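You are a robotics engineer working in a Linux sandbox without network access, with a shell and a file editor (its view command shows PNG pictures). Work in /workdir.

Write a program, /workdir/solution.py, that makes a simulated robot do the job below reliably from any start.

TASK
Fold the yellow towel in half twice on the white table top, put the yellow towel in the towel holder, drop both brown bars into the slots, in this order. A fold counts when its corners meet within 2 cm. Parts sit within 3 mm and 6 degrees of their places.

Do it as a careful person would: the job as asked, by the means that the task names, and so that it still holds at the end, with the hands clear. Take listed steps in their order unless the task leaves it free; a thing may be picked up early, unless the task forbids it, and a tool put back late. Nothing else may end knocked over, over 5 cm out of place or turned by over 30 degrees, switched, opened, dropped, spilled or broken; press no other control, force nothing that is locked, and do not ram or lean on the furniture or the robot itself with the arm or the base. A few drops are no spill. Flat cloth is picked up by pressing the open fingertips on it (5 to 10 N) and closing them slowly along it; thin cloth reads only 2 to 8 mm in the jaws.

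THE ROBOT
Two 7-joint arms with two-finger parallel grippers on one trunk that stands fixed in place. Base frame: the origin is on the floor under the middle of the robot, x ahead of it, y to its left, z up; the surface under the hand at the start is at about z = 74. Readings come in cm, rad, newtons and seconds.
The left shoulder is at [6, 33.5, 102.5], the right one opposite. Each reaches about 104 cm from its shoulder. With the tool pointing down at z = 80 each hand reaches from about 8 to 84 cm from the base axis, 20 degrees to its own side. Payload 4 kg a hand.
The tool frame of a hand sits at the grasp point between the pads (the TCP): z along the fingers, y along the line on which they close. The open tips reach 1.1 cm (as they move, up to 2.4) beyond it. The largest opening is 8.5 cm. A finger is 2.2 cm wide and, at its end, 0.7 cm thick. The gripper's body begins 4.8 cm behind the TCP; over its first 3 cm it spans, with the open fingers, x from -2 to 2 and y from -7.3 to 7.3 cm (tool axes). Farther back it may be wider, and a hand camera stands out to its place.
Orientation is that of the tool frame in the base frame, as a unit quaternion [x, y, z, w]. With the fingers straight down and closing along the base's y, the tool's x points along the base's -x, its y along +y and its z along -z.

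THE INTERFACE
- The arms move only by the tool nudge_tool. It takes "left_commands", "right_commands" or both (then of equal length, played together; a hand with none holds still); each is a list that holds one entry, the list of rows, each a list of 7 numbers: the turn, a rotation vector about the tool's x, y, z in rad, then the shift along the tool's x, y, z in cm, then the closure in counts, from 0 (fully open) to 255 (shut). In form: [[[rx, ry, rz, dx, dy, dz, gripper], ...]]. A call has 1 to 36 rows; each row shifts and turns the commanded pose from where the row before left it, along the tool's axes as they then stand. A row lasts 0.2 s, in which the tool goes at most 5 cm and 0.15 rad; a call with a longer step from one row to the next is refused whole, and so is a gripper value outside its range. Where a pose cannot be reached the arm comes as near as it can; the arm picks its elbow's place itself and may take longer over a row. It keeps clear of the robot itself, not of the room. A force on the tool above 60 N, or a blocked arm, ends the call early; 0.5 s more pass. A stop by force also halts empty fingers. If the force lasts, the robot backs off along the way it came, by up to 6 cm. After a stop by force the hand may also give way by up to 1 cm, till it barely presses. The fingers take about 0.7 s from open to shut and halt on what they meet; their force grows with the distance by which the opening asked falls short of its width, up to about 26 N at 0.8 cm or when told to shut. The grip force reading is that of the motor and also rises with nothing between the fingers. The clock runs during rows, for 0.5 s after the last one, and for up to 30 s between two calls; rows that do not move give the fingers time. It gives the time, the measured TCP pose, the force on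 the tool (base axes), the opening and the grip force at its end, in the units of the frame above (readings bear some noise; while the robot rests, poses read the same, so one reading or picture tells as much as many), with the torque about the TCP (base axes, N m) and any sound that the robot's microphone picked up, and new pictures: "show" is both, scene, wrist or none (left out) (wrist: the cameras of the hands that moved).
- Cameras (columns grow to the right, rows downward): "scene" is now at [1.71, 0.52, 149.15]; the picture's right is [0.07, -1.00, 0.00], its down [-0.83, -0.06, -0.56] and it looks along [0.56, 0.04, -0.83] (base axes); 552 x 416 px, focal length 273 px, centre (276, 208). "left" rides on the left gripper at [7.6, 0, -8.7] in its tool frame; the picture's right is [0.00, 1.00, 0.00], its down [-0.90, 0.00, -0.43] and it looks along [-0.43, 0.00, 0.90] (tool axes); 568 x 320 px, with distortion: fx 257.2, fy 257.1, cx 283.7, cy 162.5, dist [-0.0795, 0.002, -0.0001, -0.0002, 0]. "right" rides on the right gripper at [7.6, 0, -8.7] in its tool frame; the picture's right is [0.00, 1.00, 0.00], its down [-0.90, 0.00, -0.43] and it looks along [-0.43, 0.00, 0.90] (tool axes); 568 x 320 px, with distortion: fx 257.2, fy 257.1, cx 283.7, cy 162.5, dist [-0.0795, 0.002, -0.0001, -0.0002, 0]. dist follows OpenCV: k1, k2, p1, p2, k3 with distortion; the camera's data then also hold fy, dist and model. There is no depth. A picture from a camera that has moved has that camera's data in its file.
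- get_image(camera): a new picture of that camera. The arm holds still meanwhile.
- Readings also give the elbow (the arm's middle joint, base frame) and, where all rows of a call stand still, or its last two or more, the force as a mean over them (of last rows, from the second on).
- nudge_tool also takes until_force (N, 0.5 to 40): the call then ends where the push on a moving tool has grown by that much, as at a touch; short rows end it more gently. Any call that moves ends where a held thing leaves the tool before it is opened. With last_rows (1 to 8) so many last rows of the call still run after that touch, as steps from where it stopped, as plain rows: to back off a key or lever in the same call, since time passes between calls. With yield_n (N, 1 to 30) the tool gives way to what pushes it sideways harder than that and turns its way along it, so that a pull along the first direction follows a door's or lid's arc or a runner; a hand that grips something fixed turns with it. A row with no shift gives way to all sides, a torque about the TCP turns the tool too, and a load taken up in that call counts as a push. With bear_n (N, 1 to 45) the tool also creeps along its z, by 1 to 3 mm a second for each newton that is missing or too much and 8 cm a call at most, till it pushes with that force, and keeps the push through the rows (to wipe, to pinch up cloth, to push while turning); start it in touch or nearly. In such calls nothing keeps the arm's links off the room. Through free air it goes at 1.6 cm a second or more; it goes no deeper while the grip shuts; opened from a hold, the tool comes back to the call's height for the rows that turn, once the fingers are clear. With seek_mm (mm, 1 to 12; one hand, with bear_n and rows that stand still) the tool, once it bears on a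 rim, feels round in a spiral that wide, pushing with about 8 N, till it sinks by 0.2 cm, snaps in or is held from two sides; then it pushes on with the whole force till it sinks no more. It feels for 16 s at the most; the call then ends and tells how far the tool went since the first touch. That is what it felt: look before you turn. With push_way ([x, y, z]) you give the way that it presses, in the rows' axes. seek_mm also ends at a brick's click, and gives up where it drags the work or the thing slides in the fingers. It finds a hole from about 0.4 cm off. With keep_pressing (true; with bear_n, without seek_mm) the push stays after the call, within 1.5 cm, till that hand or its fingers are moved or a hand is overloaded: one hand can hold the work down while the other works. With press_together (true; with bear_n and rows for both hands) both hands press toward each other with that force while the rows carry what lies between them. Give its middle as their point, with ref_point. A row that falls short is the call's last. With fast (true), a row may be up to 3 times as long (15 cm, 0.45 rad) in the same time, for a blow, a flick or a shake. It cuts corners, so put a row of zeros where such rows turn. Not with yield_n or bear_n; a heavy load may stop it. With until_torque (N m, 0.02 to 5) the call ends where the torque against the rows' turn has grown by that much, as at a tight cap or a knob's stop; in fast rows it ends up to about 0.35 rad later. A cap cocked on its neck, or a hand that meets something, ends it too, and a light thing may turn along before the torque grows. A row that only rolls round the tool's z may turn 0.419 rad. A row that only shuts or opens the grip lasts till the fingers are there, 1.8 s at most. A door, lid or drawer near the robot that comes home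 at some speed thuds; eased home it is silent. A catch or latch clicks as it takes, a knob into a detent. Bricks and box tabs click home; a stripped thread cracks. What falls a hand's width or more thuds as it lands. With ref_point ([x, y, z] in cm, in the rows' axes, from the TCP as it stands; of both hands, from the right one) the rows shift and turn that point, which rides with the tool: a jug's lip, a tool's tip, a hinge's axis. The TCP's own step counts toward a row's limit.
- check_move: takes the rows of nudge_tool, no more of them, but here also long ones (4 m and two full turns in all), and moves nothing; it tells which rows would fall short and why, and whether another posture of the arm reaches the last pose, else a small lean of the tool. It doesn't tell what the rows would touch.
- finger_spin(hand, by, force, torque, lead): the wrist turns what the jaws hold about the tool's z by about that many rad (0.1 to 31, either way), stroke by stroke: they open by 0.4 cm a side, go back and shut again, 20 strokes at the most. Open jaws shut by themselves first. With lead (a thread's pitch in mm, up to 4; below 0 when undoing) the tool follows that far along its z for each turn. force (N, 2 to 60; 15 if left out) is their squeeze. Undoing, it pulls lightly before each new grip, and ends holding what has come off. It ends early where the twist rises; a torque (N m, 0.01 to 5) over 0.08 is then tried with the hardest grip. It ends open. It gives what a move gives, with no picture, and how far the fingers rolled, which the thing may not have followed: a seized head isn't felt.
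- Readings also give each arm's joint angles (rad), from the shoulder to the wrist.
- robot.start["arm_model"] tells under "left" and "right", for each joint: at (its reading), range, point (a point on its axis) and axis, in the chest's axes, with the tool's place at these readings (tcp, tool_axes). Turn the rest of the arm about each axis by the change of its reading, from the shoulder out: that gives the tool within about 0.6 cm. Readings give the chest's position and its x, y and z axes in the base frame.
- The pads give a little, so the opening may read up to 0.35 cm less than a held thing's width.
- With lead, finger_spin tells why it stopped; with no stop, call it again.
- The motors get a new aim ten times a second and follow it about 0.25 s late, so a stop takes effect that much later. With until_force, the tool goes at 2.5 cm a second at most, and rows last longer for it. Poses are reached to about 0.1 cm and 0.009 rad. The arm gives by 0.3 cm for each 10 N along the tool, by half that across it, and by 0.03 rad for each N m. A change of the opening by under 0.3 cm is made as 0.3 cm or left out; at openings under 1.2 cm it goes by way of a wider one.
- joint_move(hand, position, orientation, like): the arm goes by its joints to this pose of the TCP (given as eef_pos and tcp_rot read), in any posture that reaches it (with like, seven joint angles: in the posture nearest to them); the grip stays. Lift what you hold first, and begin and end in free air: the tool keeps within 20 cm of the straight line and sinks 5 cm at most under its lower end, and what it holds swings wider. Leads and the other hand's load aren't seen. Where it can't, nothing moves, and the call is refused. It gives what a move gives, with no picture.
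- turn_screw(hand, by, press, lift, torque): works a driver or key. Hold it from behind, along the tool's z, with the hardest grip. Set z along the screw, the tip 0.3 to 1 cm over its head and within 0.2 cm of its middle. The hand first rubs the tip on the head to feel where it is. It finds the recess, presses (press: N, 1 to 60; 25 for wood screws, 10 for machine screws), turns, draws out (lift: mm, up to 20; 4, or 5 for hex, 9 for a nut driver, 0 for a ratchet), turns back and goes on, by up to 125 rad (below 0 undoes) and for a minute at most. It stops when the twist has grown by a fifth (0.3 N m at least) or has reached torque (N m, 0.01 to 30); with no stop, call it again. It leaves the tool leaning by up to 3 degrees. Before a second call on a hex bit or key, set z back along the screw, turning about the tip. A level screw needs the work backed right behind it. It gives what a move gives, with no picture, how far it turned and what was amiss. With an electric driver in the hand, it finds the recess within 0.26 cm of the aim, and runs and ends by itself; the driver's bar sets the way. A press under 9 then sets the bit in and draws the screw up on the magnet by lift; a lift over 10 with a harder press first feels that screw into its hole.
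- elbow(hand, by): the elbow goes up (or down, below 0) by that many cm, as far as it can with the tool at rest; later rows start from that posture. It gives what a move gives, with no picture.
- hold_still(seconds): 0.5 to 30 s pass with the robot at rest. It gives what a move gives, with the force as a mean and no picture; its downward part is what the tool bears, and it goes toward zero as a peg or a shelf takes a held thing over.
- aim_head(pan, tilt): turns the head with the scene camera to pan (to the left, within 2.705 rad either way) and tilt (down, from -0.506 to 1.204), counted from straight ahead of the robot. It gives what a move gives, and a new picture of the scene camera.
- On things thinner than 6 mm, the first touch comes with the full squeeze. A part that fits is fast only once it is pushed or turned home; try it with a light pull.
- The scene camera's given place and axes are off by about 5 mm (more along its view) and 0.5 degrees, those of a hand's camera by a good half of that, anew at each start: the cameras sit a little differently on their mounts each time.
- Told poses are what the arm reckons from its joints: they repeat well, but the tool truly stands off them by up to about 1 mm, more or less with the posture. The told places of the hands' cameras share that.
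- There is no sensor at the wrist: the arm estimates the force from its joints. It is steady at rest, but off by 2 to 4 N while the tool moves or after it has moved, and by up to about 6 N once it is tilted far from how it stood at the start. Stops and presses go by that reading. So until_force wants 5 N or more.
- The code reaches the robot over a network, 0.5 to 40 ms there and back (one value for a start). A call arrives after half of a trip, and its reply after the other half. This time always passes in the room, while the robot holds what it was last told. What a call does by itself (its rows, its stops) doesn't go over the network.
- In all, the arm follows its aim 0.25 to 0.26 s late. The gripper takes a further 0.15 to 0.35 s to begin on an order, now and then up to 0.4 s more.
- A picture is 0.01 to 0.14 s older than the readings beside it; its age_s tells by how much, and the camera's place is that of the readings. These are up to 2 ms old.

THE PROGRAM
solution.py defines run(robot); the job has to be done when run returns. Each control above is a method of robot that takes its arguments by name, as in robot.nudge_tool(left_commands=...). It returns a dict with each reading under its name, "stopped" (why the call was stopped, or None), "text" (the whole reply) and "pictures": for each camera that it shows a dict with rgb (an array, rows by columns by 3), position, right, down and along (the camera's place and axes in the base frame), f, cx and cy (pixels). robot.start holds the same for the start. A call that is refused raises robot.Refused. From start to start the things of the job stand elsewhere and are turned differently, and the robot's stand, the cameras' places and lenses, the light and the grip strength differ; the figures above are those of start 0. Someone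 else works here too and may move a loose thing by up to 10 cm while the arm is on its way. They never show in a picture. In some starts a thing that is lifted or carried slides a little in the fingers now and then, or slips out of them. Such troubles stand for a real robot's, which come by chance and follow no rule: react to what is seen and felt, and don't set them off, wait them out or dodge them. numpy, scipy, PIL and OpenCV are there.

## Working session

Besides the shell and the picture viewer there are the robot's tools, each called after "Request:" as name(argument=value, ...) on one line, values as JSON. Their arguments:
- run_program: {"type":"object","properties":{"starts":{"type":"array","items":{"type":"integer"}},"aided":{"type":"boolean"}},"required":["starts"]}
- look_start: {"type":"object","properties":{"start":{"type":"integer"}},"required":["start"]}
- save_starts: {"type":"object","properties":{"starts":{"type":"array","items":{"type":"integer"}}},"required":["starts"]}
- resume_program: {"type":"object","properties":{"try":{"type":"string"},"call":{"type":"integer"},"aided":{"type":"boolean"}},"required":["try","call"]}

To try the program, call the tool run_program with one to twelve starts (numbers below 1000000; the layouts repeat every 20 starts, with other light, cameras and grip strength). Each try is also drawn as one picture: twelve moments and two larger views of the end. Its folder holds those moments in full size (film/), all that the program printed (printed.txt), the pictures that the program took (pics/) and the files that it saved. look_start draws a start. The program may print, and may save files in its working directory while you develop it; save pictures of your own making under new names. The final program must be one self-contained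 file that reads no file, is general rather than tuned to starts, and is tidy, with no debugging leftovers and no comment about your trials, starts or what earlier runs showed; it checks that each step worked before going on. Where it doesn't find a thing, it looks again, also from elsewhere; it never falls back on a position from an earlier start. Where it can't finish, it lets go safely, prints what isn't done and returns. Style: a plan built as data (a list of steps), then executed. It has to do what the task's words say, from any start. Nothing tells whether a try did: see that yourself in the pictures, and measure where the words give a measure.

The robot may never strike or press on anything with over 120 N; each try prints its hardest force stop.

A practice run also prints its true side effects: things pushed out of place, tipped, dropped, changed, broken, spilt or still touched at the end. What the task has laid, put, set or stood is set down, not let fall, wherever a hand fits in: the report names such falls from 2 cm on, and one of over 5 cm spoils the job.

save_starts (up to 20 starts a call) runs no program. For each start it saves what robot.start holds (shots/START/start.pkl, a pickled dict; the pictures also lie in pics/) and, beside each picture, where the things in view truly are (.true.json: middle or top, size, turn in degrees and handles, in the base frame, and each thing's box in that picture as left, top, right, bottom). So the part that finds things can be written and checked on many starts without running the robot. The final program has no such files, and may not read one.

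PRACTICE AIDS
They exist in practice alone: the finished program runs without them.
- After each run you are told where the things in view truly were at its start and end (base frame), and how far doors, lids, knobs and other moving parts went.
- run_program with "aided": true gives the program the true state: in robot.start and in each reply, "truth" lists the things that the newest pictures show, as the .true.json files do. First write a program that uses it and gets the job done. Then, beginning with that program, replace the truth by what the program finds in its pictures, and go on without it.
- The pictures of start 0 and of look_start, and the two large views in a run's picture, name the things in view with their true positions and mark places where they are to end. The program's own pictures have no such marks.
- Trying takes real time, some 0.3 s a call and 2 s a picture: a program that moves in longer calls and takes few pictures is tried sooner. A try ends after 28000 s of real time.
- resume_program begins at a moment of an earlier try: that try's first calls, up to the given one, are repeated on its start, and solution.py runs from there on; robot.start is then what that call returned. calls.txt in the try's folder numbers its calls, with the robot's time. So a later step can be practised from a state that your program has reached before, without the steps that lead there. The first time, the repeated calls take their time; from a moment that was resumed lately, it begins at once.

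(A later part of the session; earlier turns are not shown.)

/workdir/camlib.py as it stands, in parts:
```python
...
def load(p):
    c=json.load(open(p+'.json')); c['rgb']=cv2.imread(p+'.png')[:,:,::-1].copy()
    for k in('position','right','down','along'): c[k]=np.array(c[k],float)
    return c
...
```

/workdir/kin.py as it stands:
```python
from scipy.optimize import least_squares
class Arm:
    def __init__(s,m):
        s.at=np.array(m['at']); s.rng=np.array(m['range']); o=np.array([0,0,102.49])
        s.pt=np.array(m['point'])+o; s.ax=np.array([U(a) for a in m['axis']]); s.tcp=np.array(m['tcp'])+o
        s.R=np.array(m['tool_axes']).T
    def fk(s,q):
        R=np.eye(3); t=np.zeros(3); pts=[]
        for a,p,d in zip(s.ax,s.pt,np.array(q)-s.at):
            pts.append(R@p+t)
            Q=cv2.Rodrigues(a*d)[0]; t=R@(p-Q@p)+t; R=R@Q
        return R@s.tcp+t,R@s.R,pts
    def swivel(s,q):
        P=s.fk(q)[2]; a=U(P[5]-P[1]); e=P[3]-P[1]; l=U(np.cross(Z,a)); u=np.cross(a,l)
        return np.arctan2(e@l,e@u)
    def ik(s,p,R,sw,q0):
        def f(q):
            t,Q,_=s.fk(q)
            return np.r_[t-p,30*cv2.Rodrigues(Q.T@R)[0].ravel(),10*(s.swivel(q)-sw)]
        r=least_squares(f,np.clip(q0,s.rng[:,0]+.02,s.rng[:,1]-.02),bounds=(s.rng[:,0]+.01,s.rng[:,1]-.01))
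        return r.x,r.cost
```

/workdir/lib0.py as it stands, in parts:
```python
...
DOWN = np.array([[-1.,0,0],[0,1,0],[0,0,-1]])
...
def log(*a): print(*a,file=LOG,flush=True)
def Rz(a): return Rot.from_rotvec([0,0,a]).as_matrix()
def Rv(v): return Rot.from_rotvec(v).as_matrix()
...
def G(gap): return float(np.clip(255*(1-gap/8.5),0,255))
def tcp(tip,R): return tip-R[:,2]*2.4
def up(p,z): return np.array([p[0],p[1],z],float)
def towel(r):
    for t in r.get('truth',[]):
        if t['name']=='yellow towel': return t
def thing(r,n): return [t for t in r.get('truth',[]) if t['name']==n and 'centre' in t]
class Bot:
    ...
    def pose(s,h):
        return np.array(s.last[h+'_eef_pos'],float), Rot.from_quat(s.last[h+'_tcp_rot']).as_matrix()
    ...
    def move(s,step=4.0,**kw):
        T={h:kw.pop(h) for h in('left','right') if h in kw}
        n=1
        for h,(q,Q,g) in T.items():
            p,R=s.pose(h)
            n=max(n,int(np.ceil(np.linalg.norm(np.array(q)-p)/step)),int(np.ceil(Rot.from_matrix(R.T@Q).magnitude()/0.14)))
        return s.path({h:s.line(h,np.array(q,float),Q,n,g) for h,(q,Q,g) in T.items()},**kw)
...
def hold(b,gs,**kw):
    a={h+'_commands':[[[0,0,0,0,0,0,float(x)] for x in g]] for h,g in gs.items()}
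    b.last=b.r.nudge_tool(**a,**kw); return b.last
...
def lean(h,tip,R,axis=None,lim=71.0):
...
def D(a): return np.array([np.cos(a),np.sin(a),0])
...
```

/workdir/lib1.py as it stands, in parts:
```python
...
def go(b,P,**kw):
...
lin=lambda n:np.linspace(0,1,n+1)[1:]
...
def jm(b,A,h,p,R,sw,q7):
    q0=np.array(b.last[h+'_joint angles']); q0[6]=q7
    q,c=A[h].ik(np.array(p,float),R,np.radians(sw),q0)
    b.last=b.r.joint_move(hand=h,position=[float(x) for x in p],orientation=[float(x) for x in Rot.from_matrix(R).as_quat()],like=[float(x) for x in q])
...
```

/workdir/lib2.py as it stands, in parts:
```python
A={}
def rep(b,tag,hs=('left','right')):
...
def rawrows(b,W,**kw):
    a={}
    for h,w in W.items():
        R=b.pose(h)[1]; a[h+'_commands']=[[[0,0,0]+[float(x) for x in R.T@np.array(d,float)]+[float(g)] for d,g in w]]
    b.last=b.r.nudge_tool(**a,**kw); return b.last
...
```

```bash
cd /workdir; cat > lg.py <<'E'
import sys,pickle,glob,numpy as np
run=sys.argv[1]; tags=sys.argv[2].split(',')
for d in sorted(glob.glob(f'runs/{run}_start*'),key=lambda d:open(d+'/log.txt').readline()):
    L=open(d+'/log.txt').read().split('\n'); print('##',d.split('_')[1],L[0])
    k=0
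    for l in L[1:]:
        if l.startswith('closed'): k+=1; l=f'C{k} '+l[7:]
        if any(l.startswith(t) for t in tags) or 'STOP' in l or 'reach' in l:
            import re
            g=' '.join(re.findall(r' (g[\d.]+)',l)); print('  ',l[:7],g,l[l.find(' d[['):] if ' d[[' in l else l[7:100])
E
python3 lg.py 009 "F1 up,F2 up,C3,T1 lift,T1 laid,T1 up"
```

```text
## start5 A [49.  40.5 77. ]
   F1 up l g3.51 g3.55  d[[0.6,-0.1,-0.1],[1.0,-29.6,-0.1],[0.4,-30.0,0.1]] M30.0 top75.5
   F2 up l g3.51 g3.51  d[[1.6,1.8,-0.4],[1.1,1.0,-0.2],[0.5,0.2,-0.4]] M2.4 top77.0
   C3 l:[5 g0.61 g0.84  d[[1.7,2.2,-0.4],[0.9,1.3,-0.2],[0.3,0.6,-0.4]] M2.8 top78.3
   T1 lift g0.61 g0.84  d[[2.5,-0.6,-3.5],[2.2,-1.0,-3.5],[1.5,-1.2,-3.4]] M4.3 top98.7
   T1 laid g0.61 g0.87  d[[2.6,0.4,-2.0],[2.3,-0.2,-2.0],[1.8,-1.7,-2.0]] M3.3 top78.3
   T1 up l g6.04 g6.0  d[[2.7,0.3,-2.0],[2.4,-0.3,-2.0],[1.9,-1.9,-2.0]] M3.4 top77.0
## start0 A [59.  35.5 77. ]
   F1 up l g3.48 g3.48  d[[-2.0,-2.6,0.0],[0.6,-32.2,0.0],[-0.9,-30.0,0.1]] M32.2 top75.6
   F2 up l g3.56 g3.48  d[[9.4,0.9,0.0],[16.5,-8.0,0.0],[-1.8,-1.9,0.0]] M19.3 top77.0
   C3 l:[6 g0.97 g0.59  d[[9.2,0.9,0.0],[16.6,-7.9,-0.1],[-1.6,-1.8,0.0]] M19.2 top77.6
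   T1 lift g0.88 g0.4  d[[12.2,1.0,-9.0],[15.8,-1.5,-11.0],[-2.0,-0.2,1.5]] M21.8 top98.2
   T1 laid g0.4 g0.4  d[[11.9,7.1,0.0],[16.4,-2.0,0.0],[-2.3,-1.8,0.0]] M18.7 top78.4
        le  ft hand out of reach, approached as far as the arm can: row 4 (row 4: joint 4 at its end (1 i
   T1 up l g6.01 g6.01  d[[12.4,7.0,-0.1],[16.3,-1.9,-0.1],[-2.3,-1.7,-0.1]] M18.6 top77.1
## start7 B [54.  25.5 77. ]
   F1 up l g3.51 g3.51  d[[0.9,-0.2,-0.1],[0.1,-29.8,-0.1],[-0.5,-30.0,0.1]] M30.0 top75.5
   F2 up l g3.51 g3.47  d[[0.9,0.1,0.1],[1.0,0.3,0.0],[1.6,-2.8,0.0]] M3.2 top76.6
   C3 l:[  g0.55 g0.51  d[[0.7,0.2,0.0],[0.7,0.3,-0.2],[1.8,-2.9,-0.2]] M3.4 top77.1
   T1 lift g0.47 g0.47  d[[1.3,-0.3,-0.6],[-2.1,-3.0,-2.1],[-1.1,-4.3,-2.0]] M4.9 top98.4
   T1 laid g0.31 g0.47  d[[1.4,0.4,-1.0],[-1.6,-1.3,-2.2],[0.0,-5.3,-2.0]] M6.0 top77.8
        le  ft hand out of reach, approached as far as the arm can: row 4 (row 4: joint 4 at its end (1 i
   T1 up l g4.49 g4.49  d[[1.4,0.3,-1.0],[-1.6,-1.5,-2.2],[-0.1,-5.7,-2.2]] M6.3 top77.1
       STO  P stopped in row 10 (left hand): the arm was blocked (upper arm on somet
## start12 B [54.  40.5 77. ]
   F1 up l g3.49 g3.53  d[[0.5,-0.2,-0.1],[1.1,-29.7,-0.1],[0.3,-30.0,0.1]] M30.0 top75.5
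   F2 up l g3.49 g3.53  d[[1.6,1.7,-0.3],[1.1,1.2,-0.3],[0.5,0.9,-0.4]] M2.4 top77.3
   C3 l:[5 g0.4 g0.68  d[[2.3,3.7,-0.4],[1.6,3.1,-0.3],[1.0,2.9,-0.4]] M4.4 top77.9
   T1 lift g0.36 g0.61  d[[3.4,0.2,-4.7],[2.5,-0.1,-4.7],[1.3,-0.7,-5.5]] M5.8 top97.6
   T1 laid g0.36 g0.61  d[[3.4,3.7,-0.3],[2.8,3.1,-0.6],[2.1,0.3,-0.6]] M5.0 top78.2
   T1 up l g4.46 g4.54  d[[3.2,3.7,-0.6],[2.4,3.5,-0.6],[1.8,0.4,-0.7]] M4.9 top77.6
## start10 C [49.  25.5 77. ]
   F1 up l g3.55 g3.55  d[[0.5,-0.1,-0.1],[0.5,-29.7,-0.1],[-0.3,-29.9,0.0]] M29.9 top75.4
   F2 up l g3.48 g3.55  d[[12.1,3.9,0.0],[13.8,-6.5,0.0],[1.7,0.7,0.0]] M15.3 top77.4
   C3 l:[5 g0.76 g0.29  d[[12.3,4.7,-1.2],[13.8,-5.8,-1.2],[1.7,1.2,-1.2]] M15.0 top78.1
   T1 lift g0.72 g0.29  d[[13.6,1.5,-10.1],[13.6,0.0,-10.5],[1.4,-1.8,-1.6]] M17.2 top98.9
   T1 laid g0.68 g0.24  d[[13.6,1.5,0.1],[14.1,-0.3,0.0],[2.1,-4.3,0.0]] M14.1 top78.7
        le  ft hand out of reach, approached as far as the arm can: row 4 (row 4: joint 4 at its end (1 i
   T1 up l g7.51 g7.48  d[[13.4,1.0,0.1],[14.0,-0.8,0.0],[1.9,-4.5,0.0]] M14.0 top77.8
## start3 C [54.  40.5 77. ]
   F1 up l g3.48 g3.52  d[[0.6,-0.2,-0.1],[1.0,-29.7,-0.1],[0.1,-30.0,0.0]] M30.0 top75.5
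   F2 up l g3.48 g3.52  d[[1.7,1.4,0.2],[0.8,0.9,-0.2],[0.2,0.4,-0.3]] M2.2 top75.7
   C3 l:[5 g0.72 g1.04  d[[1.6,1.7,-0.1],[0.7,1.2,-0.5],[0.1,0.7,-0.6]] M2.3 top77.7
   T1 lift g0.72 g0.84  d[[1.4,0.4,-1.6],[0.6,-0.8,-1.7],[0.5,-1.3,-2.0]] M2.4 top98.5
   T1 laid g0.68 g0.8  d[[1.3,1.4,-0.5],[0.5,1.3,-0.6],[-0.1,-0.2,-1.0]] M2.2 top78.4
   T1 up l g7.56 g7.52  d[[1.3,1.6,0.1],[0.5,1.5,-0.2],[0.1,0.7,-0.4]] M2.1 top77.6
## start1 D [39.  30.5 77. ]
   F1 up l g3.53 g3.56  d[[0.5,0.0,-0.1],[0.9,-29.6,-0.1],[0.1,-29.9,0.0]] M29.9 top75.5
   F2 up l g3.53 g3.53  d[[1.9,1.6,-0.5],[1.7,1.3,-0.6],[1.2,-1.8,-0.6]] M3.5 top76.1
   C3 l:[4 g0.25 g0.64  d[[1.5,1.2,0.1],[1.4,0.9,-0.1],[1.6,-2.2,-0.1]] M3.4 top76.9
   T1 lift g0.25 g0.25  d[[1.6,2.1,-0.1],[1.5,1.7,-0.3],[1.9,-1.7,-0.3]] M3.8 top78.3
       STO  P stopped in row 3 (right hand): the arm was blocked (forearm on the oth
       STO  P stopped in row 3 (left hand): the arm was blocked (arm near the other 
   T1 laid g0.25 g0.25  d[[4.7,5.7,0.0],[1.9,2.9,0.4],[2.9,0.7,0.0]] M7.4 top79.0
   T1 up l g4.56 g4.37  d[[4.9,6.4,-0.8],[2.1,3.6,-0.5],[3.1,1.4,-0.8]] M8.1 top78.4
       STO  P stopped in row 4 (right hand): the arm was blocked (forearm on the oth
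       STO  P stopped in row 4 (left hand): the arm was blocked (arm near the other 
       STO  P stopped in row 2 (left hand): the arm was blocked (hand on the other a
## start6 D [49.  35.5 77. ]
   F1 up l g3.48 g3.55  d[[0.5,-0.1,-0.1],[0.9,-29.6,-0.1],[0.4,-30.0,0.1]] M30.0 top75.7
   F2 up l g3.48 g3.48  d[[1.5,1.3,0.0],[1.1,0.9,-0.1],[0.9,0.3,-0.2]] M2.0 top76.5
   C3 l:[5 g0.47 g0.6  d[[1.6,1.5,0.2],[0.8,1.0,0.0],[0.5,0.3,-0.1]] M2.2 top76.8
   T1 lift g0.45 g0.53  d[[1.7,1.5,0.3],[0.9,1.0,0.0],[0.6,0.3,-0.1]] M2.3 top76.8
       STO  P stopped in row 1 (left hand): the arm was blocked (hand on the other a
   T1 laid g0.25 g0.25  d[[17.9,6.3,2.5],[12.8,4.1,0.1],[3.8,0.4,0.5]] M19.1 top80.6
   T1 up l g4.6 g4.35  d[[18.3,4.2,1.7],[12.8,3.2,0.2],[3.7,-0.2,0.2]] M18.9 top80.1
## start2 E [39.  35.5 77. ]
   F1 up l g3.55 g3.55  d[[0.5,-0.1,-0.1],[1.0,-29.6,-0.1],[0.4,-30.0,0.1]] M30.0 top75.5
   F2 up l g3.47 g3.52  d[[13.0,5.4,-0.1],[16.8,-3.4,-0.2],[0.3,0.6,-0.2]] M17.1 top77.6
   C3 l:[5 g0.99 g0.35  d[[13.0,5.6,-0.2],[16.6,-2.9,-0.2],[0.1,1.1,-0.2]] M17.0 top77.4
   T1 lift g0.96 g0.35  d[[19.2,0.5,-12.0],[17.6,-3.3,-12.9],[-0.4,-3.0,-1.6]] M22.6 top98.3
   T1 laid g0.96 g0.35  d[[19.4,7.1,0.0],[17.2,-2.8,0.0],[-0.1,-2.8,0.0]] M21.9 top78.2
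   T1 up l g6.0 g6.05  d[[19.3,6.7,0.0],[17.1,-3.2,0.0],[-0.3,-3.2,0.0]] M22.0 top77.2
## start19 E [54.  30.5 77. ]
   F1 up l g3.51 g3.55  d[[0.7,-0.1,-0.1],[0.8,-29.7,-0.1],[0.0,-29.9,0.1]] M29.9 top75.5
   F2 up l g3.48 g3.48  d[[1.4,1.8,-0.2],[1.1,1.5,-0.2],[0.4,1.3,-0.4]] M2.3 top76.2
   C3 l:[5 g0.36 g0.47  d[[1.5,2.7,-0.2],[1.0,2.4,-0.2],[0.4,2.3,-0.4]] M3.1 top77.4
   T1 lift g0.32 g0.44  d[[1.7,-0.8,-3.4],[1.8,-0.9,-4.8],[1.5,-1.5,-5.9]] M6.3 top98.6
   T1 laid g0.32 g0.44  d[[2.0,2.9,0.1],[1.9,1.5,-0.6],[1.9,-1.1,-0.6]] M4.1 top78.1
        le  ft hand out of reach, approached as far as the arm can: row 4 (row 4: joint 4 at its end (1 i
   T1 up l g6.04 g6.0  d[[1.9,2.9,-0.1],[1.8,1.3,-0.5],[1.9,-1.2,-0.5]] M4.1 top76.9
        ri  ght hand out of reach, approached as far as the arm can: row 11 (row 11: the arm would meet t
## start4 F [44.  30.5 77. ]
   F1 up l g3.48 g3.56  d[[0.3,-0.1,-0.1],[1.0,-29.6,-0.1],[0.5,-30.0,0.1]] M30.0 top75.7
   F2 up l g3.51 g3.48  d[[1.1,0.8,-0.2],[0.5,0.4,-0.3],[0.2,-0.3,-0.5]] M1.5 top76.3
   C3 l:[5 g1.19 g0.65  d[[0.9,0.2,-1.7],[0.5,0.1,-1.7],[0.6,0.0,-1.7]] M1.9 top77.6
   T1 lift g1.19 g0.59  d[[0.9,0.1,-1.7],[0.5,0.0,-1.7],[0.7,-0.1,-1.8]] M1.9 top98.6
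   T1 laid g1.19 g0.65  d[[0.9,0.7,-1.5],[0.5,0.7,-1.6],[0.7,0.7,-1.7]] M2.0 top78.3
        le  ft hand out of reach, approached as far as the arm can: row 4 (row 4: joint 4 at its end (1 i
   T1 up l g6.08 g6.08  d[[0.7,0.4,0.0],[0.7,3.3,2.8],[0.5,4.9,2.4]] M5.5 top77.6
## start14 F [49.  35.5 77. ]
   F1 up l g3.48 g3.48  d[[0.6,0.0,-0.1],[0.7,-29.6,-0.1],[0.0,-30.0,0.1]] M30.0 top75.4
   F2 up l g3.48 g3.48  d[[11.3,6.2,0.0],[15.9,-1.4,-0.2],[0.3,-0.4,-0.2]] M16.0 top78.5
   C3 l:[5 g0.92 g0.6  d[[13.6,8.9,-0.8],[15.2,0.3,-0.8],[1.6,1.4,-0.8]] M16.3 top78.4
   T1 lift g0.4 g0.29  d[[13.2,5.6,-7.3],[13.0,1.4,-8.4],[1.5,0.6,-1.9]] M16.1 top99.5
   T1 laid g0.43 g0.29  d[[12.8,8.4,1.4],[13.2,8.1,1.2],[1.7,1.5,-0.9]] M15.5 top79.2
   T1 up l g6.04 g6.0  d[[12.9,11.0,0.5],[13.3,10.9,0.4],[1.8,4.0,0.4]] M17.2 top78.5
```

```bash
cd /workdir; python3 lg.py 009 "C1,C2,F2 lift,F2 laid" | grep -v "STO\|reach"; grep -h "F1 up\|^closed" runs/009_start{0,2}/log.txt | head -8
```

```text
## start5 A [49.  40.5 77. ]
   C1 l:[6 g0.25 g0.29  d[[-0.4,-38.3,0.0],[-30.0,-38.1,0.0],[-30.0,0.1,0.0]] M48.5 top75.8
   C2 l:[5 g0.32 g0.4  d[[1.0,1.1,-0.1],[0.7,-25.1,-0.1],[0.1,-25.4,0.1]] M26.5 top75.9
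   F2 lift g0.32 g0.4  d[[1.6,-1.1,-1.9],[1.3,-1.8,-1.8],[0.6,-2.4,-1.8]] M3.1 top93.1
   F2 laid g0.32 g0.36  d[[1.6,1.8,-0.4],[1.1,1.1,-0.2],[0.5,0.3,-0.4]] M2.4 top77.2
## start0 A [59.  35.5 77. ]
   C1 l:[7 g0.4 g0.29  d[[-1.4,-38.0,0.0],[-31.0,-37.2,0.0],[-30.0,1.0,0.0]] M48.4 top75.3
   C2 l:[6 g0.35 g1.08  d[[-2.1,-2.5,0.0],[-0.2,-28.2,0.0],[-1.6,-26.0,0.1]] M28.2 top76.1
   F2 lift g0.35 g1.08  d[[9.4,4.2,-4.1],[12.5,-10.4,-4.1],[-1.6,-1.3,1.6]] M17.7 top93.1
   F2 laid g0.35 g1.08  d[[9.4,1.0,0.0],[16.6,-7.9,0.0],[-1.8,-1.8,0.0]] M19.4 top77.2
## start7 B [54.  25.5 77. ]
   C1 l:[  g0.23 g0.23  d[[-1.8,-38.3,0.0],[-31.3,-37.0,0.0],[-30.0,1.2,0.0]] M48.5 top75.6
   C2 l:[5 g0.23 g0.59  d[[1.3,0.9,-0.1],[0.3,-25.4,-0.1],[-0.2,-25.6,0.1]] M26.5 top76.5
   F2 lift g0.23 g0.47  d[[1.0,-0.3,-0.8],[0.9,-1.5,-0.9],[0.7,-1.7,-0.7]] M2.0 top93.3
   F2 laid g0.2 g0.47  d[[1.0,0.1,0.1],[1.1,0.3,0.0],[1.6,-2.7,0.0]] M3.1 top76.9
## start12 B [54.  40.5 77. ]
   C1 l:[6 g0.29 g0.25  d[[-0.6,-38.3,0.0],[-30.1,-37.9,0.0],[-30.0,0.3,0.0]] M48.5 top75.7
   C2 l:[5 g0.32 g0.47  d[[0.7,0.8,-0.2],[0.6,-25.2,-0.2],[0.0,-25.4,0.0]] M26.2 top75.9
   F2 lift g0.32 g0.47  d[[1.4,-0.4,-1.7],[0.9,-0.9,-1.6],[0.0,-1.2,-1.6]] M2.2 top93.0
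   F2 laid g0.29 g0.43  d[[1.6,1.7,-0.3],[1.1,1.2,-0.3],[0.5,0.9,-0.4]] M2.4 top77.3
## start10 C [49.  25.5 77. ]
   C1 l:[6 g0.24 g0.24  d[[1.9,-38.3,0.0],[-27.7,-39.6,0.0],[-29.9,-1.6,0.0]] M48.6 top75.7
   C2 l:[5 g0.72 g0.96  d[[0.6,0.3,-0.2],[0.3,-25.6,-0.2],[-0.3,-25.9,0.0]] M26.2 top75.8
   F2 lift g0.29 g0.96  d[[11.1,4.8,-5.7],[8.8,-5.3,-5.7],[0.3,-2.0,-1.7]] M13.4 top93.2
   F2 laid g0.32 g0.96  d[[12.1,3.9,0.0],[13.8,-6.5,0.0],[1.6,0.8,0.0]] M15.3 top77.6
## start3 C [54.  40.5 77. ]
   C1 l:[7 g0.28 g0.24  d[[6.4,-37.8,0.0],[-22.7,-42.7,0.0],[-29.6,-5.3,0.0]] M48.5 top75.7
   C2 l:[5 g0.4 g0.44  d[[0.7,0.8,-0.2],[0.6,-25.1,-0.2],[-0.2,-25.3,0.0]] M26.1 top76.0
   F2 lift g0.4 g0.44  d[[1.6,-0.8,-1.9],[1.3,-2.5,-1.9],[0.3,-3.2,-1.6]] M3.6 top93.2
   F2 laid g0.36 g0.4  d[[1.8,1.5,0.3],[0.9,0.9,-0.1],[0.3,0.4,-0.2]] M2.4 top76.9
## start1 D [39.  30.5 77. ]
   C1 l:[5 g0.25 g0.28  d[[1.9,-38.3,0.0],[-27.6,-39.8,0.0],[-29.9,-1.7,0.0]] M48.5 top75.7
   C2 l:[5 g0.84 g0.48  d[[0.9,0.9,-0.1],[0.9,-25.2,-0.1],[0.2,-25.4,0.1]] M26.3 top75.9
   F2 lift g0.31 g0.48  d[[1.3,-1.8,-1.8],[1.3,-2.5,-1.7],[0.7,-2.7,-1.6]] M3.3 top93.2
   F2 laid g0.31 g0.39  d[[1.9,1.6,-0.6],[1.6,1.3,-0.6],[1.2,-1.7,-0.6]] M3.4 top76.9
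## start6 D [49.  35.5 77. ]
   C1 l:[6 g0.28 g0.28  d[[-0.4,-38.4,0.0],[-29.9,-38.1,0.0],[-29.9,0.1,0.0]] M48.5 top75.7
   C2 l:[5 g0.45 g0.47  d[[0.8,0.8,-0.1],[0.6,-25.1,-0.1],[0.1,-25.4,0.1]] M26.2 top75.9
   F2 lift g0.4 g0.47  d[[1.5,-1.0,-1.7],[1.1,-1.6,-1.7],[0.5,-2.2,-1.7]] M2.8 top93.1
   F2 laid g0.4 g0.4  d[[1.5,1.4,0.0],[1.1,1.0,-0.1],[0.8,0.4,-0.2]] M2.1 top76.9
## start2 E [39.  35.5 77. ]
   C1 l:[5 g0.29 g0.29  d[[-0.6,-38.3,0.0],[-30.1,-37.9,0.0],[-30.0,0.3,0.0]] M48.5 top75.6
   C2 l:[5 g0.45 g1.15  d[[0.6,0.2,-0.2],[0.6,-25.8,-0.2],[0.0,-26.1,0.0]] M26.3 top75.9
   F2 lift g0.4 g1.12  d[[10.5,4.4,-5.6],[10.4,-3.9,-5.6],[0.4,-2.6,-1.6]] M12.9 top93.1
   F2 laid g0.4 g1.12  d[[13.0,5.4,-0.1],[16.8,-3.4,-0.2],[0.3,0.5,-0.2]] M17.1 top77.6
## start19 E [54.  30.5 77. ]
   C1 l:[6 g0.25 g0.25  d[[2.5,-38.2,0.0],[-27.0,-40.2,0.0],[-29.9,-2.1,0.0]] M48.5 top75.7
   C2 l:[5 g0.8 g0.44  d[[0.9,0.8,-0.1],[0.7,-25.2,-0.1],[0.0,-25.4,0.1]] M26.2 top75.9
   F2 lift g0.76 g0.44  d[[1.3,0.0,-1.7],[1.1,-2.0,-1.7],[0.2,-3.1,-1.5]] M3.4 top93.2
   F2 laid g0.76 g0.4  d[[1.6,1.9,0.0],[1.2,1.6,0.0],[0.6,1.4,-0.2]] M2.5 top77.3
## start4 F [44.  30.5 77. ]
   C1 l:[5 g0.27 g0.32  d[[-0.5,-38.3,0.0],[-30.1,-37.9,0.0],[-29.9,0.2,0.0]] M48.4 top75.8
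   C2 l:[5 g1.11 g0.92  d[[0.5,0.4,-0.2],[0.8,-25.8,-0.2],[0.4,-26.1,0.0]] M26.5 top76.1
   F2 lift g1.08 g0.51  d[[1.3,-0.4,-1.5],[0.8,-1.1,-1.5],[0.3,-1.3,-1.4]] M2.0 top93.1
   F2 laid g1.08 g0.49  d[[1.1,0.8,-0.2],[0.5,0.4,-0.3],[0.2,-0.3,-0.5]] M1.5 top76.8
## start14 F [49.  35.5 77. ]
   C1 l:[6 g0.29 g0.29  d[[-5.4,-37.9,0.0],[-34.7,-33.7,0.0],[-29.7,4.2,0.0]] M48.6 top75.8
   C2 l:[5 g0.32 g1.08  d[[0.6,0.4,-0.2],[0.1,-25.5,-0.2],[-0.4,-25.8,0.0]] M26.2 top75.8
   F2 lift g0.32 g1.08  d[[8.8,5.5,-5.4],[8.6,-2.2,-5.4],[0.0,-1.3,-1.5]] M11.8 top92.9
   F2 laid g0.29 g1.08  d[[11.3,6.2,0.0],[15.9,-1.4,-0.2],[0.3,-0.4,-0.2]] M16.0 top78.5
closed l:[74.  -1.3 74.3] g0.4 e14/1 r:[46.7 -1.1 74.2] g0.29 e-18/-11 | [76.1 17.1 74.1] d[[-1.4,-38.0,0.0],[-31.0,-37.2,0.0],[-30.0,1.0,0.0]] M48.4 top75.3
F1 up l:[63.2 16.  85.2] g3.48 e22/-9 r:[ 63.4 -11.1  85.2] g3.48 e-25/-30 | [44.8 17.9 74.1] d[[-2.0,-2.6,0.0],[0.6,-32.2,0.0],[-0.9,-30.0,0.1]] M32.2 top75.6
closed l:[63.5  2.5 74.2] g0.35 e17/5 r:[45.6  2.  74.3] g1.08 e-24/-39 | [45.2 15.9 74.1] d[[-2.1,-2.5,0.0],[-0.2,-28.2,0.0],[-1.6,-26.0,0.1]] M28.2 top76.1
closed l:[62.  -0.6 74.3] g0.97 e17/10 r:[44.7 -0.3 74.2] g0.59 e-24/-34 | [45.3  9.5 74.1] d[[9.2,0.9,0.0],[16.6,-7.9,-0.1],[-1.6,-1.8,0.0]] M19.2 top77.6
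closed l:[63.8  2.9 74.3] g0.99 e15/-5 r:[46.4  3.3 74.2] g1.23 e-22/-34 | [46.5 11.7 74.2] d[[12.7,6.8,-0.1],[16.3,-1.9,-0.1],[-2.1,-1.9,-0.1]] M18.4 top77.8
closed l:[53.7 -1.3 74.1] g0.29 e5/-28 r:[26.5 -1.1 74.1] g0.29 e-19/-25 | [55.3 17.7 74.1] d[[-0.6,-38.3,0.0],[-30.1,-37.9,0.0],[-30.0,0.3,0.0]] M48.5 top75.6
F1 up l:[53.3 16.  85.3] g3.55 e15/-29 r:[ 53.4 -11.   85.3] g3.55 e-36/-62 | [33.9 17.3 74.2] d[[0.5,-0.1,-0.1],[1.0,-29.6,-0.1],[0.4,-30.0,0.1]] M30.0 top75.5
closed l:[53.7  2.8 74.2] g0.45 e11/-13 r:[35.7  2.8 74.3] g1.15 e-26/-70 | [34.2 15.3 74.3] d[[0.6,0.2,-0.2],[0.6,-25.8,-0.2],[0.0,-26.1,0.0]] M26.3 top75.9
```

```bash
cd /workdir; python3 - <<'E'
import cv2,numpy as np
def crop(f,x,y,w=190,h=150,s=4):
    im=cv2.imread(f)[y:y+h,x:x+w]; return cv2.resize(im,None,fx=s,fy=s,interpolation=cv2.INTER_CUBIC)
a=[crop('runs/008_start4/pics/037_left.png',130,160),crop('runs/008_start11/pics/031_left.png',160,110),
crop('runs/008_start6/pics/038_right.png',190,90),crop('runs/008_start4/pics/011_right.png',190,90)]
cv2.imwrite('v/a.png',np.vstack([np.hstack(a[:2]),np.hstack(a[2:])]))
E
```

```text
(no output)
```

View /workdir/v/a.png

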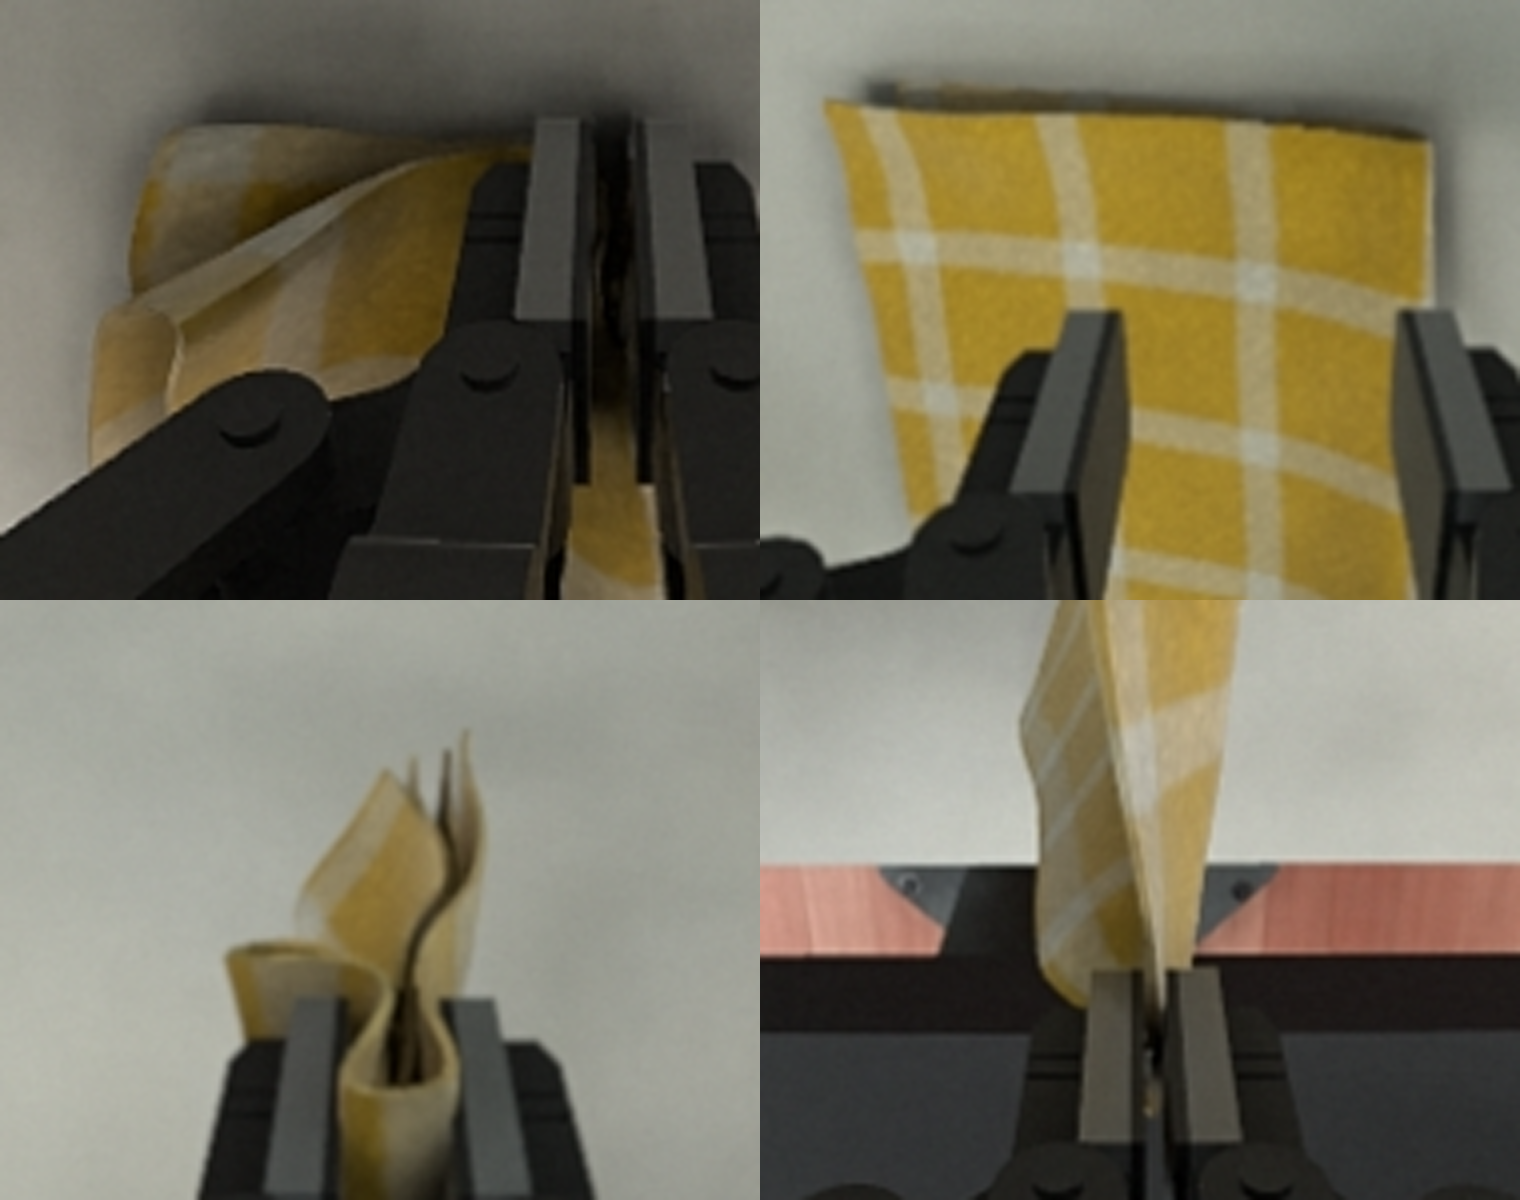

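```bash
cd /workdir; python3 - <<'E'
import pickle,numpy as np
s=pickle.load(open('shots/0/start.pkl','rb')); m=s['arm_model']['left']; print(m['range']); print(np.round(m['point'],1))
E
cat > lib3.py <<'E'
def grip(c,ang,S,z,tilt=0,d=None):
    out={}
    for h,(off,yaw,vee) in S.items():
        tip=up(c+off*D(ang),z); R=Rv(np.cross(Z,D(ang))*np.radians(vee))@Rz(ang+np.radians(yaw))@DOWN
        if tilt: R=Rv(np.cross(Z,d)*np.radians(tilt))@R
        R=lean(h,tip,R); out[h]=(tcp(tip,R),R,255)
    return out
def press(b,hs,gs,force,shift=None,**kw):
    R=b.pose(list(hs)[-1])[1]
    if shift is None: return hold(b,{h:gs for h in hs},bear_n=force,**kw)
    return rawrows(b,{h:[(s,g) for s,g in zip(shift,gs)] for h in hs},bear_n=force,**kw)
def pinch3(b,c,ang,S,gap,force=7,drift=None):
    P=lambda z:{h:(p,R,G(gap)) for h,(p,R,_) in grip(c,ang,S,z).items()}
    b.move(**P(84)); b.move(**P(74.6),step=2)
    press(b,S,[G(gap)]*8,force)
    if drift is None: press(b,S,list(np.linspace(G(gap),G(1.0),int(gap*1.5)+1)[1:])+[255]*2,force,show='scene')
    else:
        n=int((gap-1.3)/0.35); gs=list(np.linspace(gap,1.3,n+1)[1:])+[0,0,0,0]; dd=[0]+[(gap-1.3)/n/2]*n+[0.3,0.1,0]
        press(b,S,[G(g) for g in gs],force,[drift*x for x in dd],show='scene')
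    rep(b,'closed',S)
def lift3(b,c,ang,S,zc,c1,ang1,tag):
    go(b,[grip(c,ang,S,74.2+(zc-74.2)*t) for t in lin(10)],show='both'); rep(b,tag+'lift',S)
    e=lambda t:(1-np.cos(np.pi*t))/2
    go(b,[grip(c+(c1-c)*e(t),ang+(ang1-ang)*e(t),S,zc) for t in lin(16)])
def lay3(b,e,ang,S,d,L,floor,t0,t1,zend,drag,tag,again=False):
    run=(L-zend)*1.05; s=e-d*(run+drag); top=floor+L+0.8
    pre=[grip(s,ang,S,top,t0,d)]*2
    P=[grip(s+d*run*t,ang,S,top+(floor+zend-top)*t,t0+(t1-t0)*t,d) for t in lin(16)]
    P+=[grip(e-d*drag*(1-t),ang,S,floor+zend,t1,d) for t in lin(int(drag))]
    go(b,pre+P,show='scene'); rep(b,tag+str((t0,t1,zend,drag)).replace(' ',''),S)
    if again: go(b,[grip(e+(s-e)*t*t,ang,S,floor+zend+(top+1-floor-zend)*t,t1*(1-t),d) for t in lin(10)])
def let_go(b,S,tag,rel=3.5):
    hold(b,{h:[G(rel/2),G(rel)] for h in S})
    b.move(**{h:(b.pose(h)[0]+Z*10-b.pose(h)[1][:,2]*2,b.pose(h)[1],G(rel)) for h in S},step=1.5,show='both'); rep(b,tag+'up',S)
E
cat > exp.py <<'E'
LAY={(50.0,3.5):('old',4),(55.0,-1.2):('old',7.6),(50.0,-1.5):('one',4),(53.8,6.5):('one',7.6),(55.0,3.5):('two',4),(55.0,-1.5):('two',7.6)}
VAR=[(0,15,1.2,0),(0,15,0.8,4),(0,0,0.5,4),(0,45,1.0,0),(45,45,1.0,0),(45,55,1.0,4),(0,45,1.0,4)]
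def run(robot):
    b=Bot(robot); A.update({h:Arm(robot.start['arm_model'][h]) for h in('left','right')})
    t=towel(robot.start); H=np.array(thing(robot.start,'towel holder')[0]['centre']); kind,gap=LAY[tuple(t['centre'][:2])]; log(kind,gap,H)
    def corners():
        b.last={**b.last,**robot.get_image(camera='scene')}; return np.array(towel(b.last)['own_corners'])
    c=np.array(t['own_corners']); m=c.mean(0); back=D(np.pi); W=np.array([54,H[1]-35,74])
    def series(e,S,L,tag):
        for i,v in enumerate(VAR): lay3(b,e,np.pi/2,S,back,L,74,*v,tag,again=i<len(VAR)-1)
        let_go(b,S,tag)
    if kind=='old':
        jm(b,A,'right',up(m+[-13,-15,0],97),Rz(np.pi)@DOWN,-10,0); jm(b,A,'left',up(m+[8,12,0],97),Rz(np.pi)@DOWN,-15,0)
        c=corners(); m=c.mean(0); u=c[0]-c[1]+c[3]-c[2]; ang=np.arctan2(u[1],u[0])
        S={'left':(13.1,180,0),'right':(-13.1,-180,0)}
        pinch3(b,m,ang,S,gap); lift3(b,m,ang,S,97,W+[8,0,0],np.pi/2,'F1 '); series(W+[-8,0,0],S,21-gap/2+.3,'F1 ')
        b.move(right=(up(W+[-5,-18,0],95),Rz(-np.pi*3/4)@DOWN,0),left=(up(W+[8,12,0],95),Rz(np.pi*5/4)@DOWN,0))
        c=corners(); m=c.mean(0); w=c[0]+c[3]-c[1]-c[2]; ang=(np.arctan2(w[1],w[0])+0.3)%np.pi-0.3-np.pi/2; m=m-D(ang)*10.2
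        S={'left':(8.7,180,0),'right':(-8.7,-180,0)}
        pinch3(b,m,ang,S,gap); lift3(b,m,ang,S,92,W+[8,0,0],np.pi/2,'F2 '); series(W+[-2,0,0],S,15-gap/2+.3,'F2 ')
    else:
        b.move(right=(up(m+[0,-19,0],95),Rz(-np.pi/2)@DOWN,0),left=(up(m+[0,19,0],95),Rz(np.pi/2)@DOWN,0))
        c=corners(); m=c.mean(0); u=c[0]+c[1]-c[2]-c[3]; ang=np.arctan2(u[1],u[0])
        S={'left':(19,0,0),'right':(-19,-180,0)}
        pinch3(b,m,ang,S,gap); lift3(b,m,ang,S,91,W+[12,0,0],np.pi/2,'F1 '); series(W+[-1,0,0],S,15-gap/2+.3,'F1 ')
        if kind=='one':
            b.move(right=([45,-30,98],Rz(-np.pi/2)@DOWN,0),left=(up(W+[4,8,0],95),Rz(np.pi)@DOWN,0)); S={'left':(0,180,0)}
        else:
            b.move(right=(up(W+[-5,-15,0],95),Rz(-np.pi)@DOWN,0),left=(up(W+[8,12,0],95),Rz(np.pi)@DOWN,0)); S={'left':(5.6,180,0),'right':(-5.6,-180,-25)}
        c=corners(); m=c.mean(0); w=c[0]+c[1]-c[2]-c[3]; ang=np.arctan2(w[1],w[0])-np.pi/2; m=m-D(ang)*7.2
        pinch3(b,m,ang,S,gap); lift3(b,m,ang,S,97,W+[14,0,0],np.pi/2,'F2 '); series(W+[-4,0,0],S,21-gap/2+.3,'F2 ')
    b.last=robot.aim_head(pan=1.0,tilt=0.9)
E
cat lib0.py kin.py lib1.py lib2.py lib3.py exp.py > solution.py
```

```text
[[-3.05433, 3.05433], [-2.19911, 2.19911], [-3.05433, 3.05433], [0.03491, 2.53073], [-3.05433, 3.05433], [-2.04204, 2.04204], [-3.05433, 3.05433]]
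[[  6.   33.  -12.8]
 [  6.   33.5   0. ]
 [ 14.2  34.7  19.3]
 [ 22.2  34.6  38.8]
 [ 40.6  25.4  35.5]
 [ 50.1  21.   33.8]
 [ 50.1  21.   17. ]]
```

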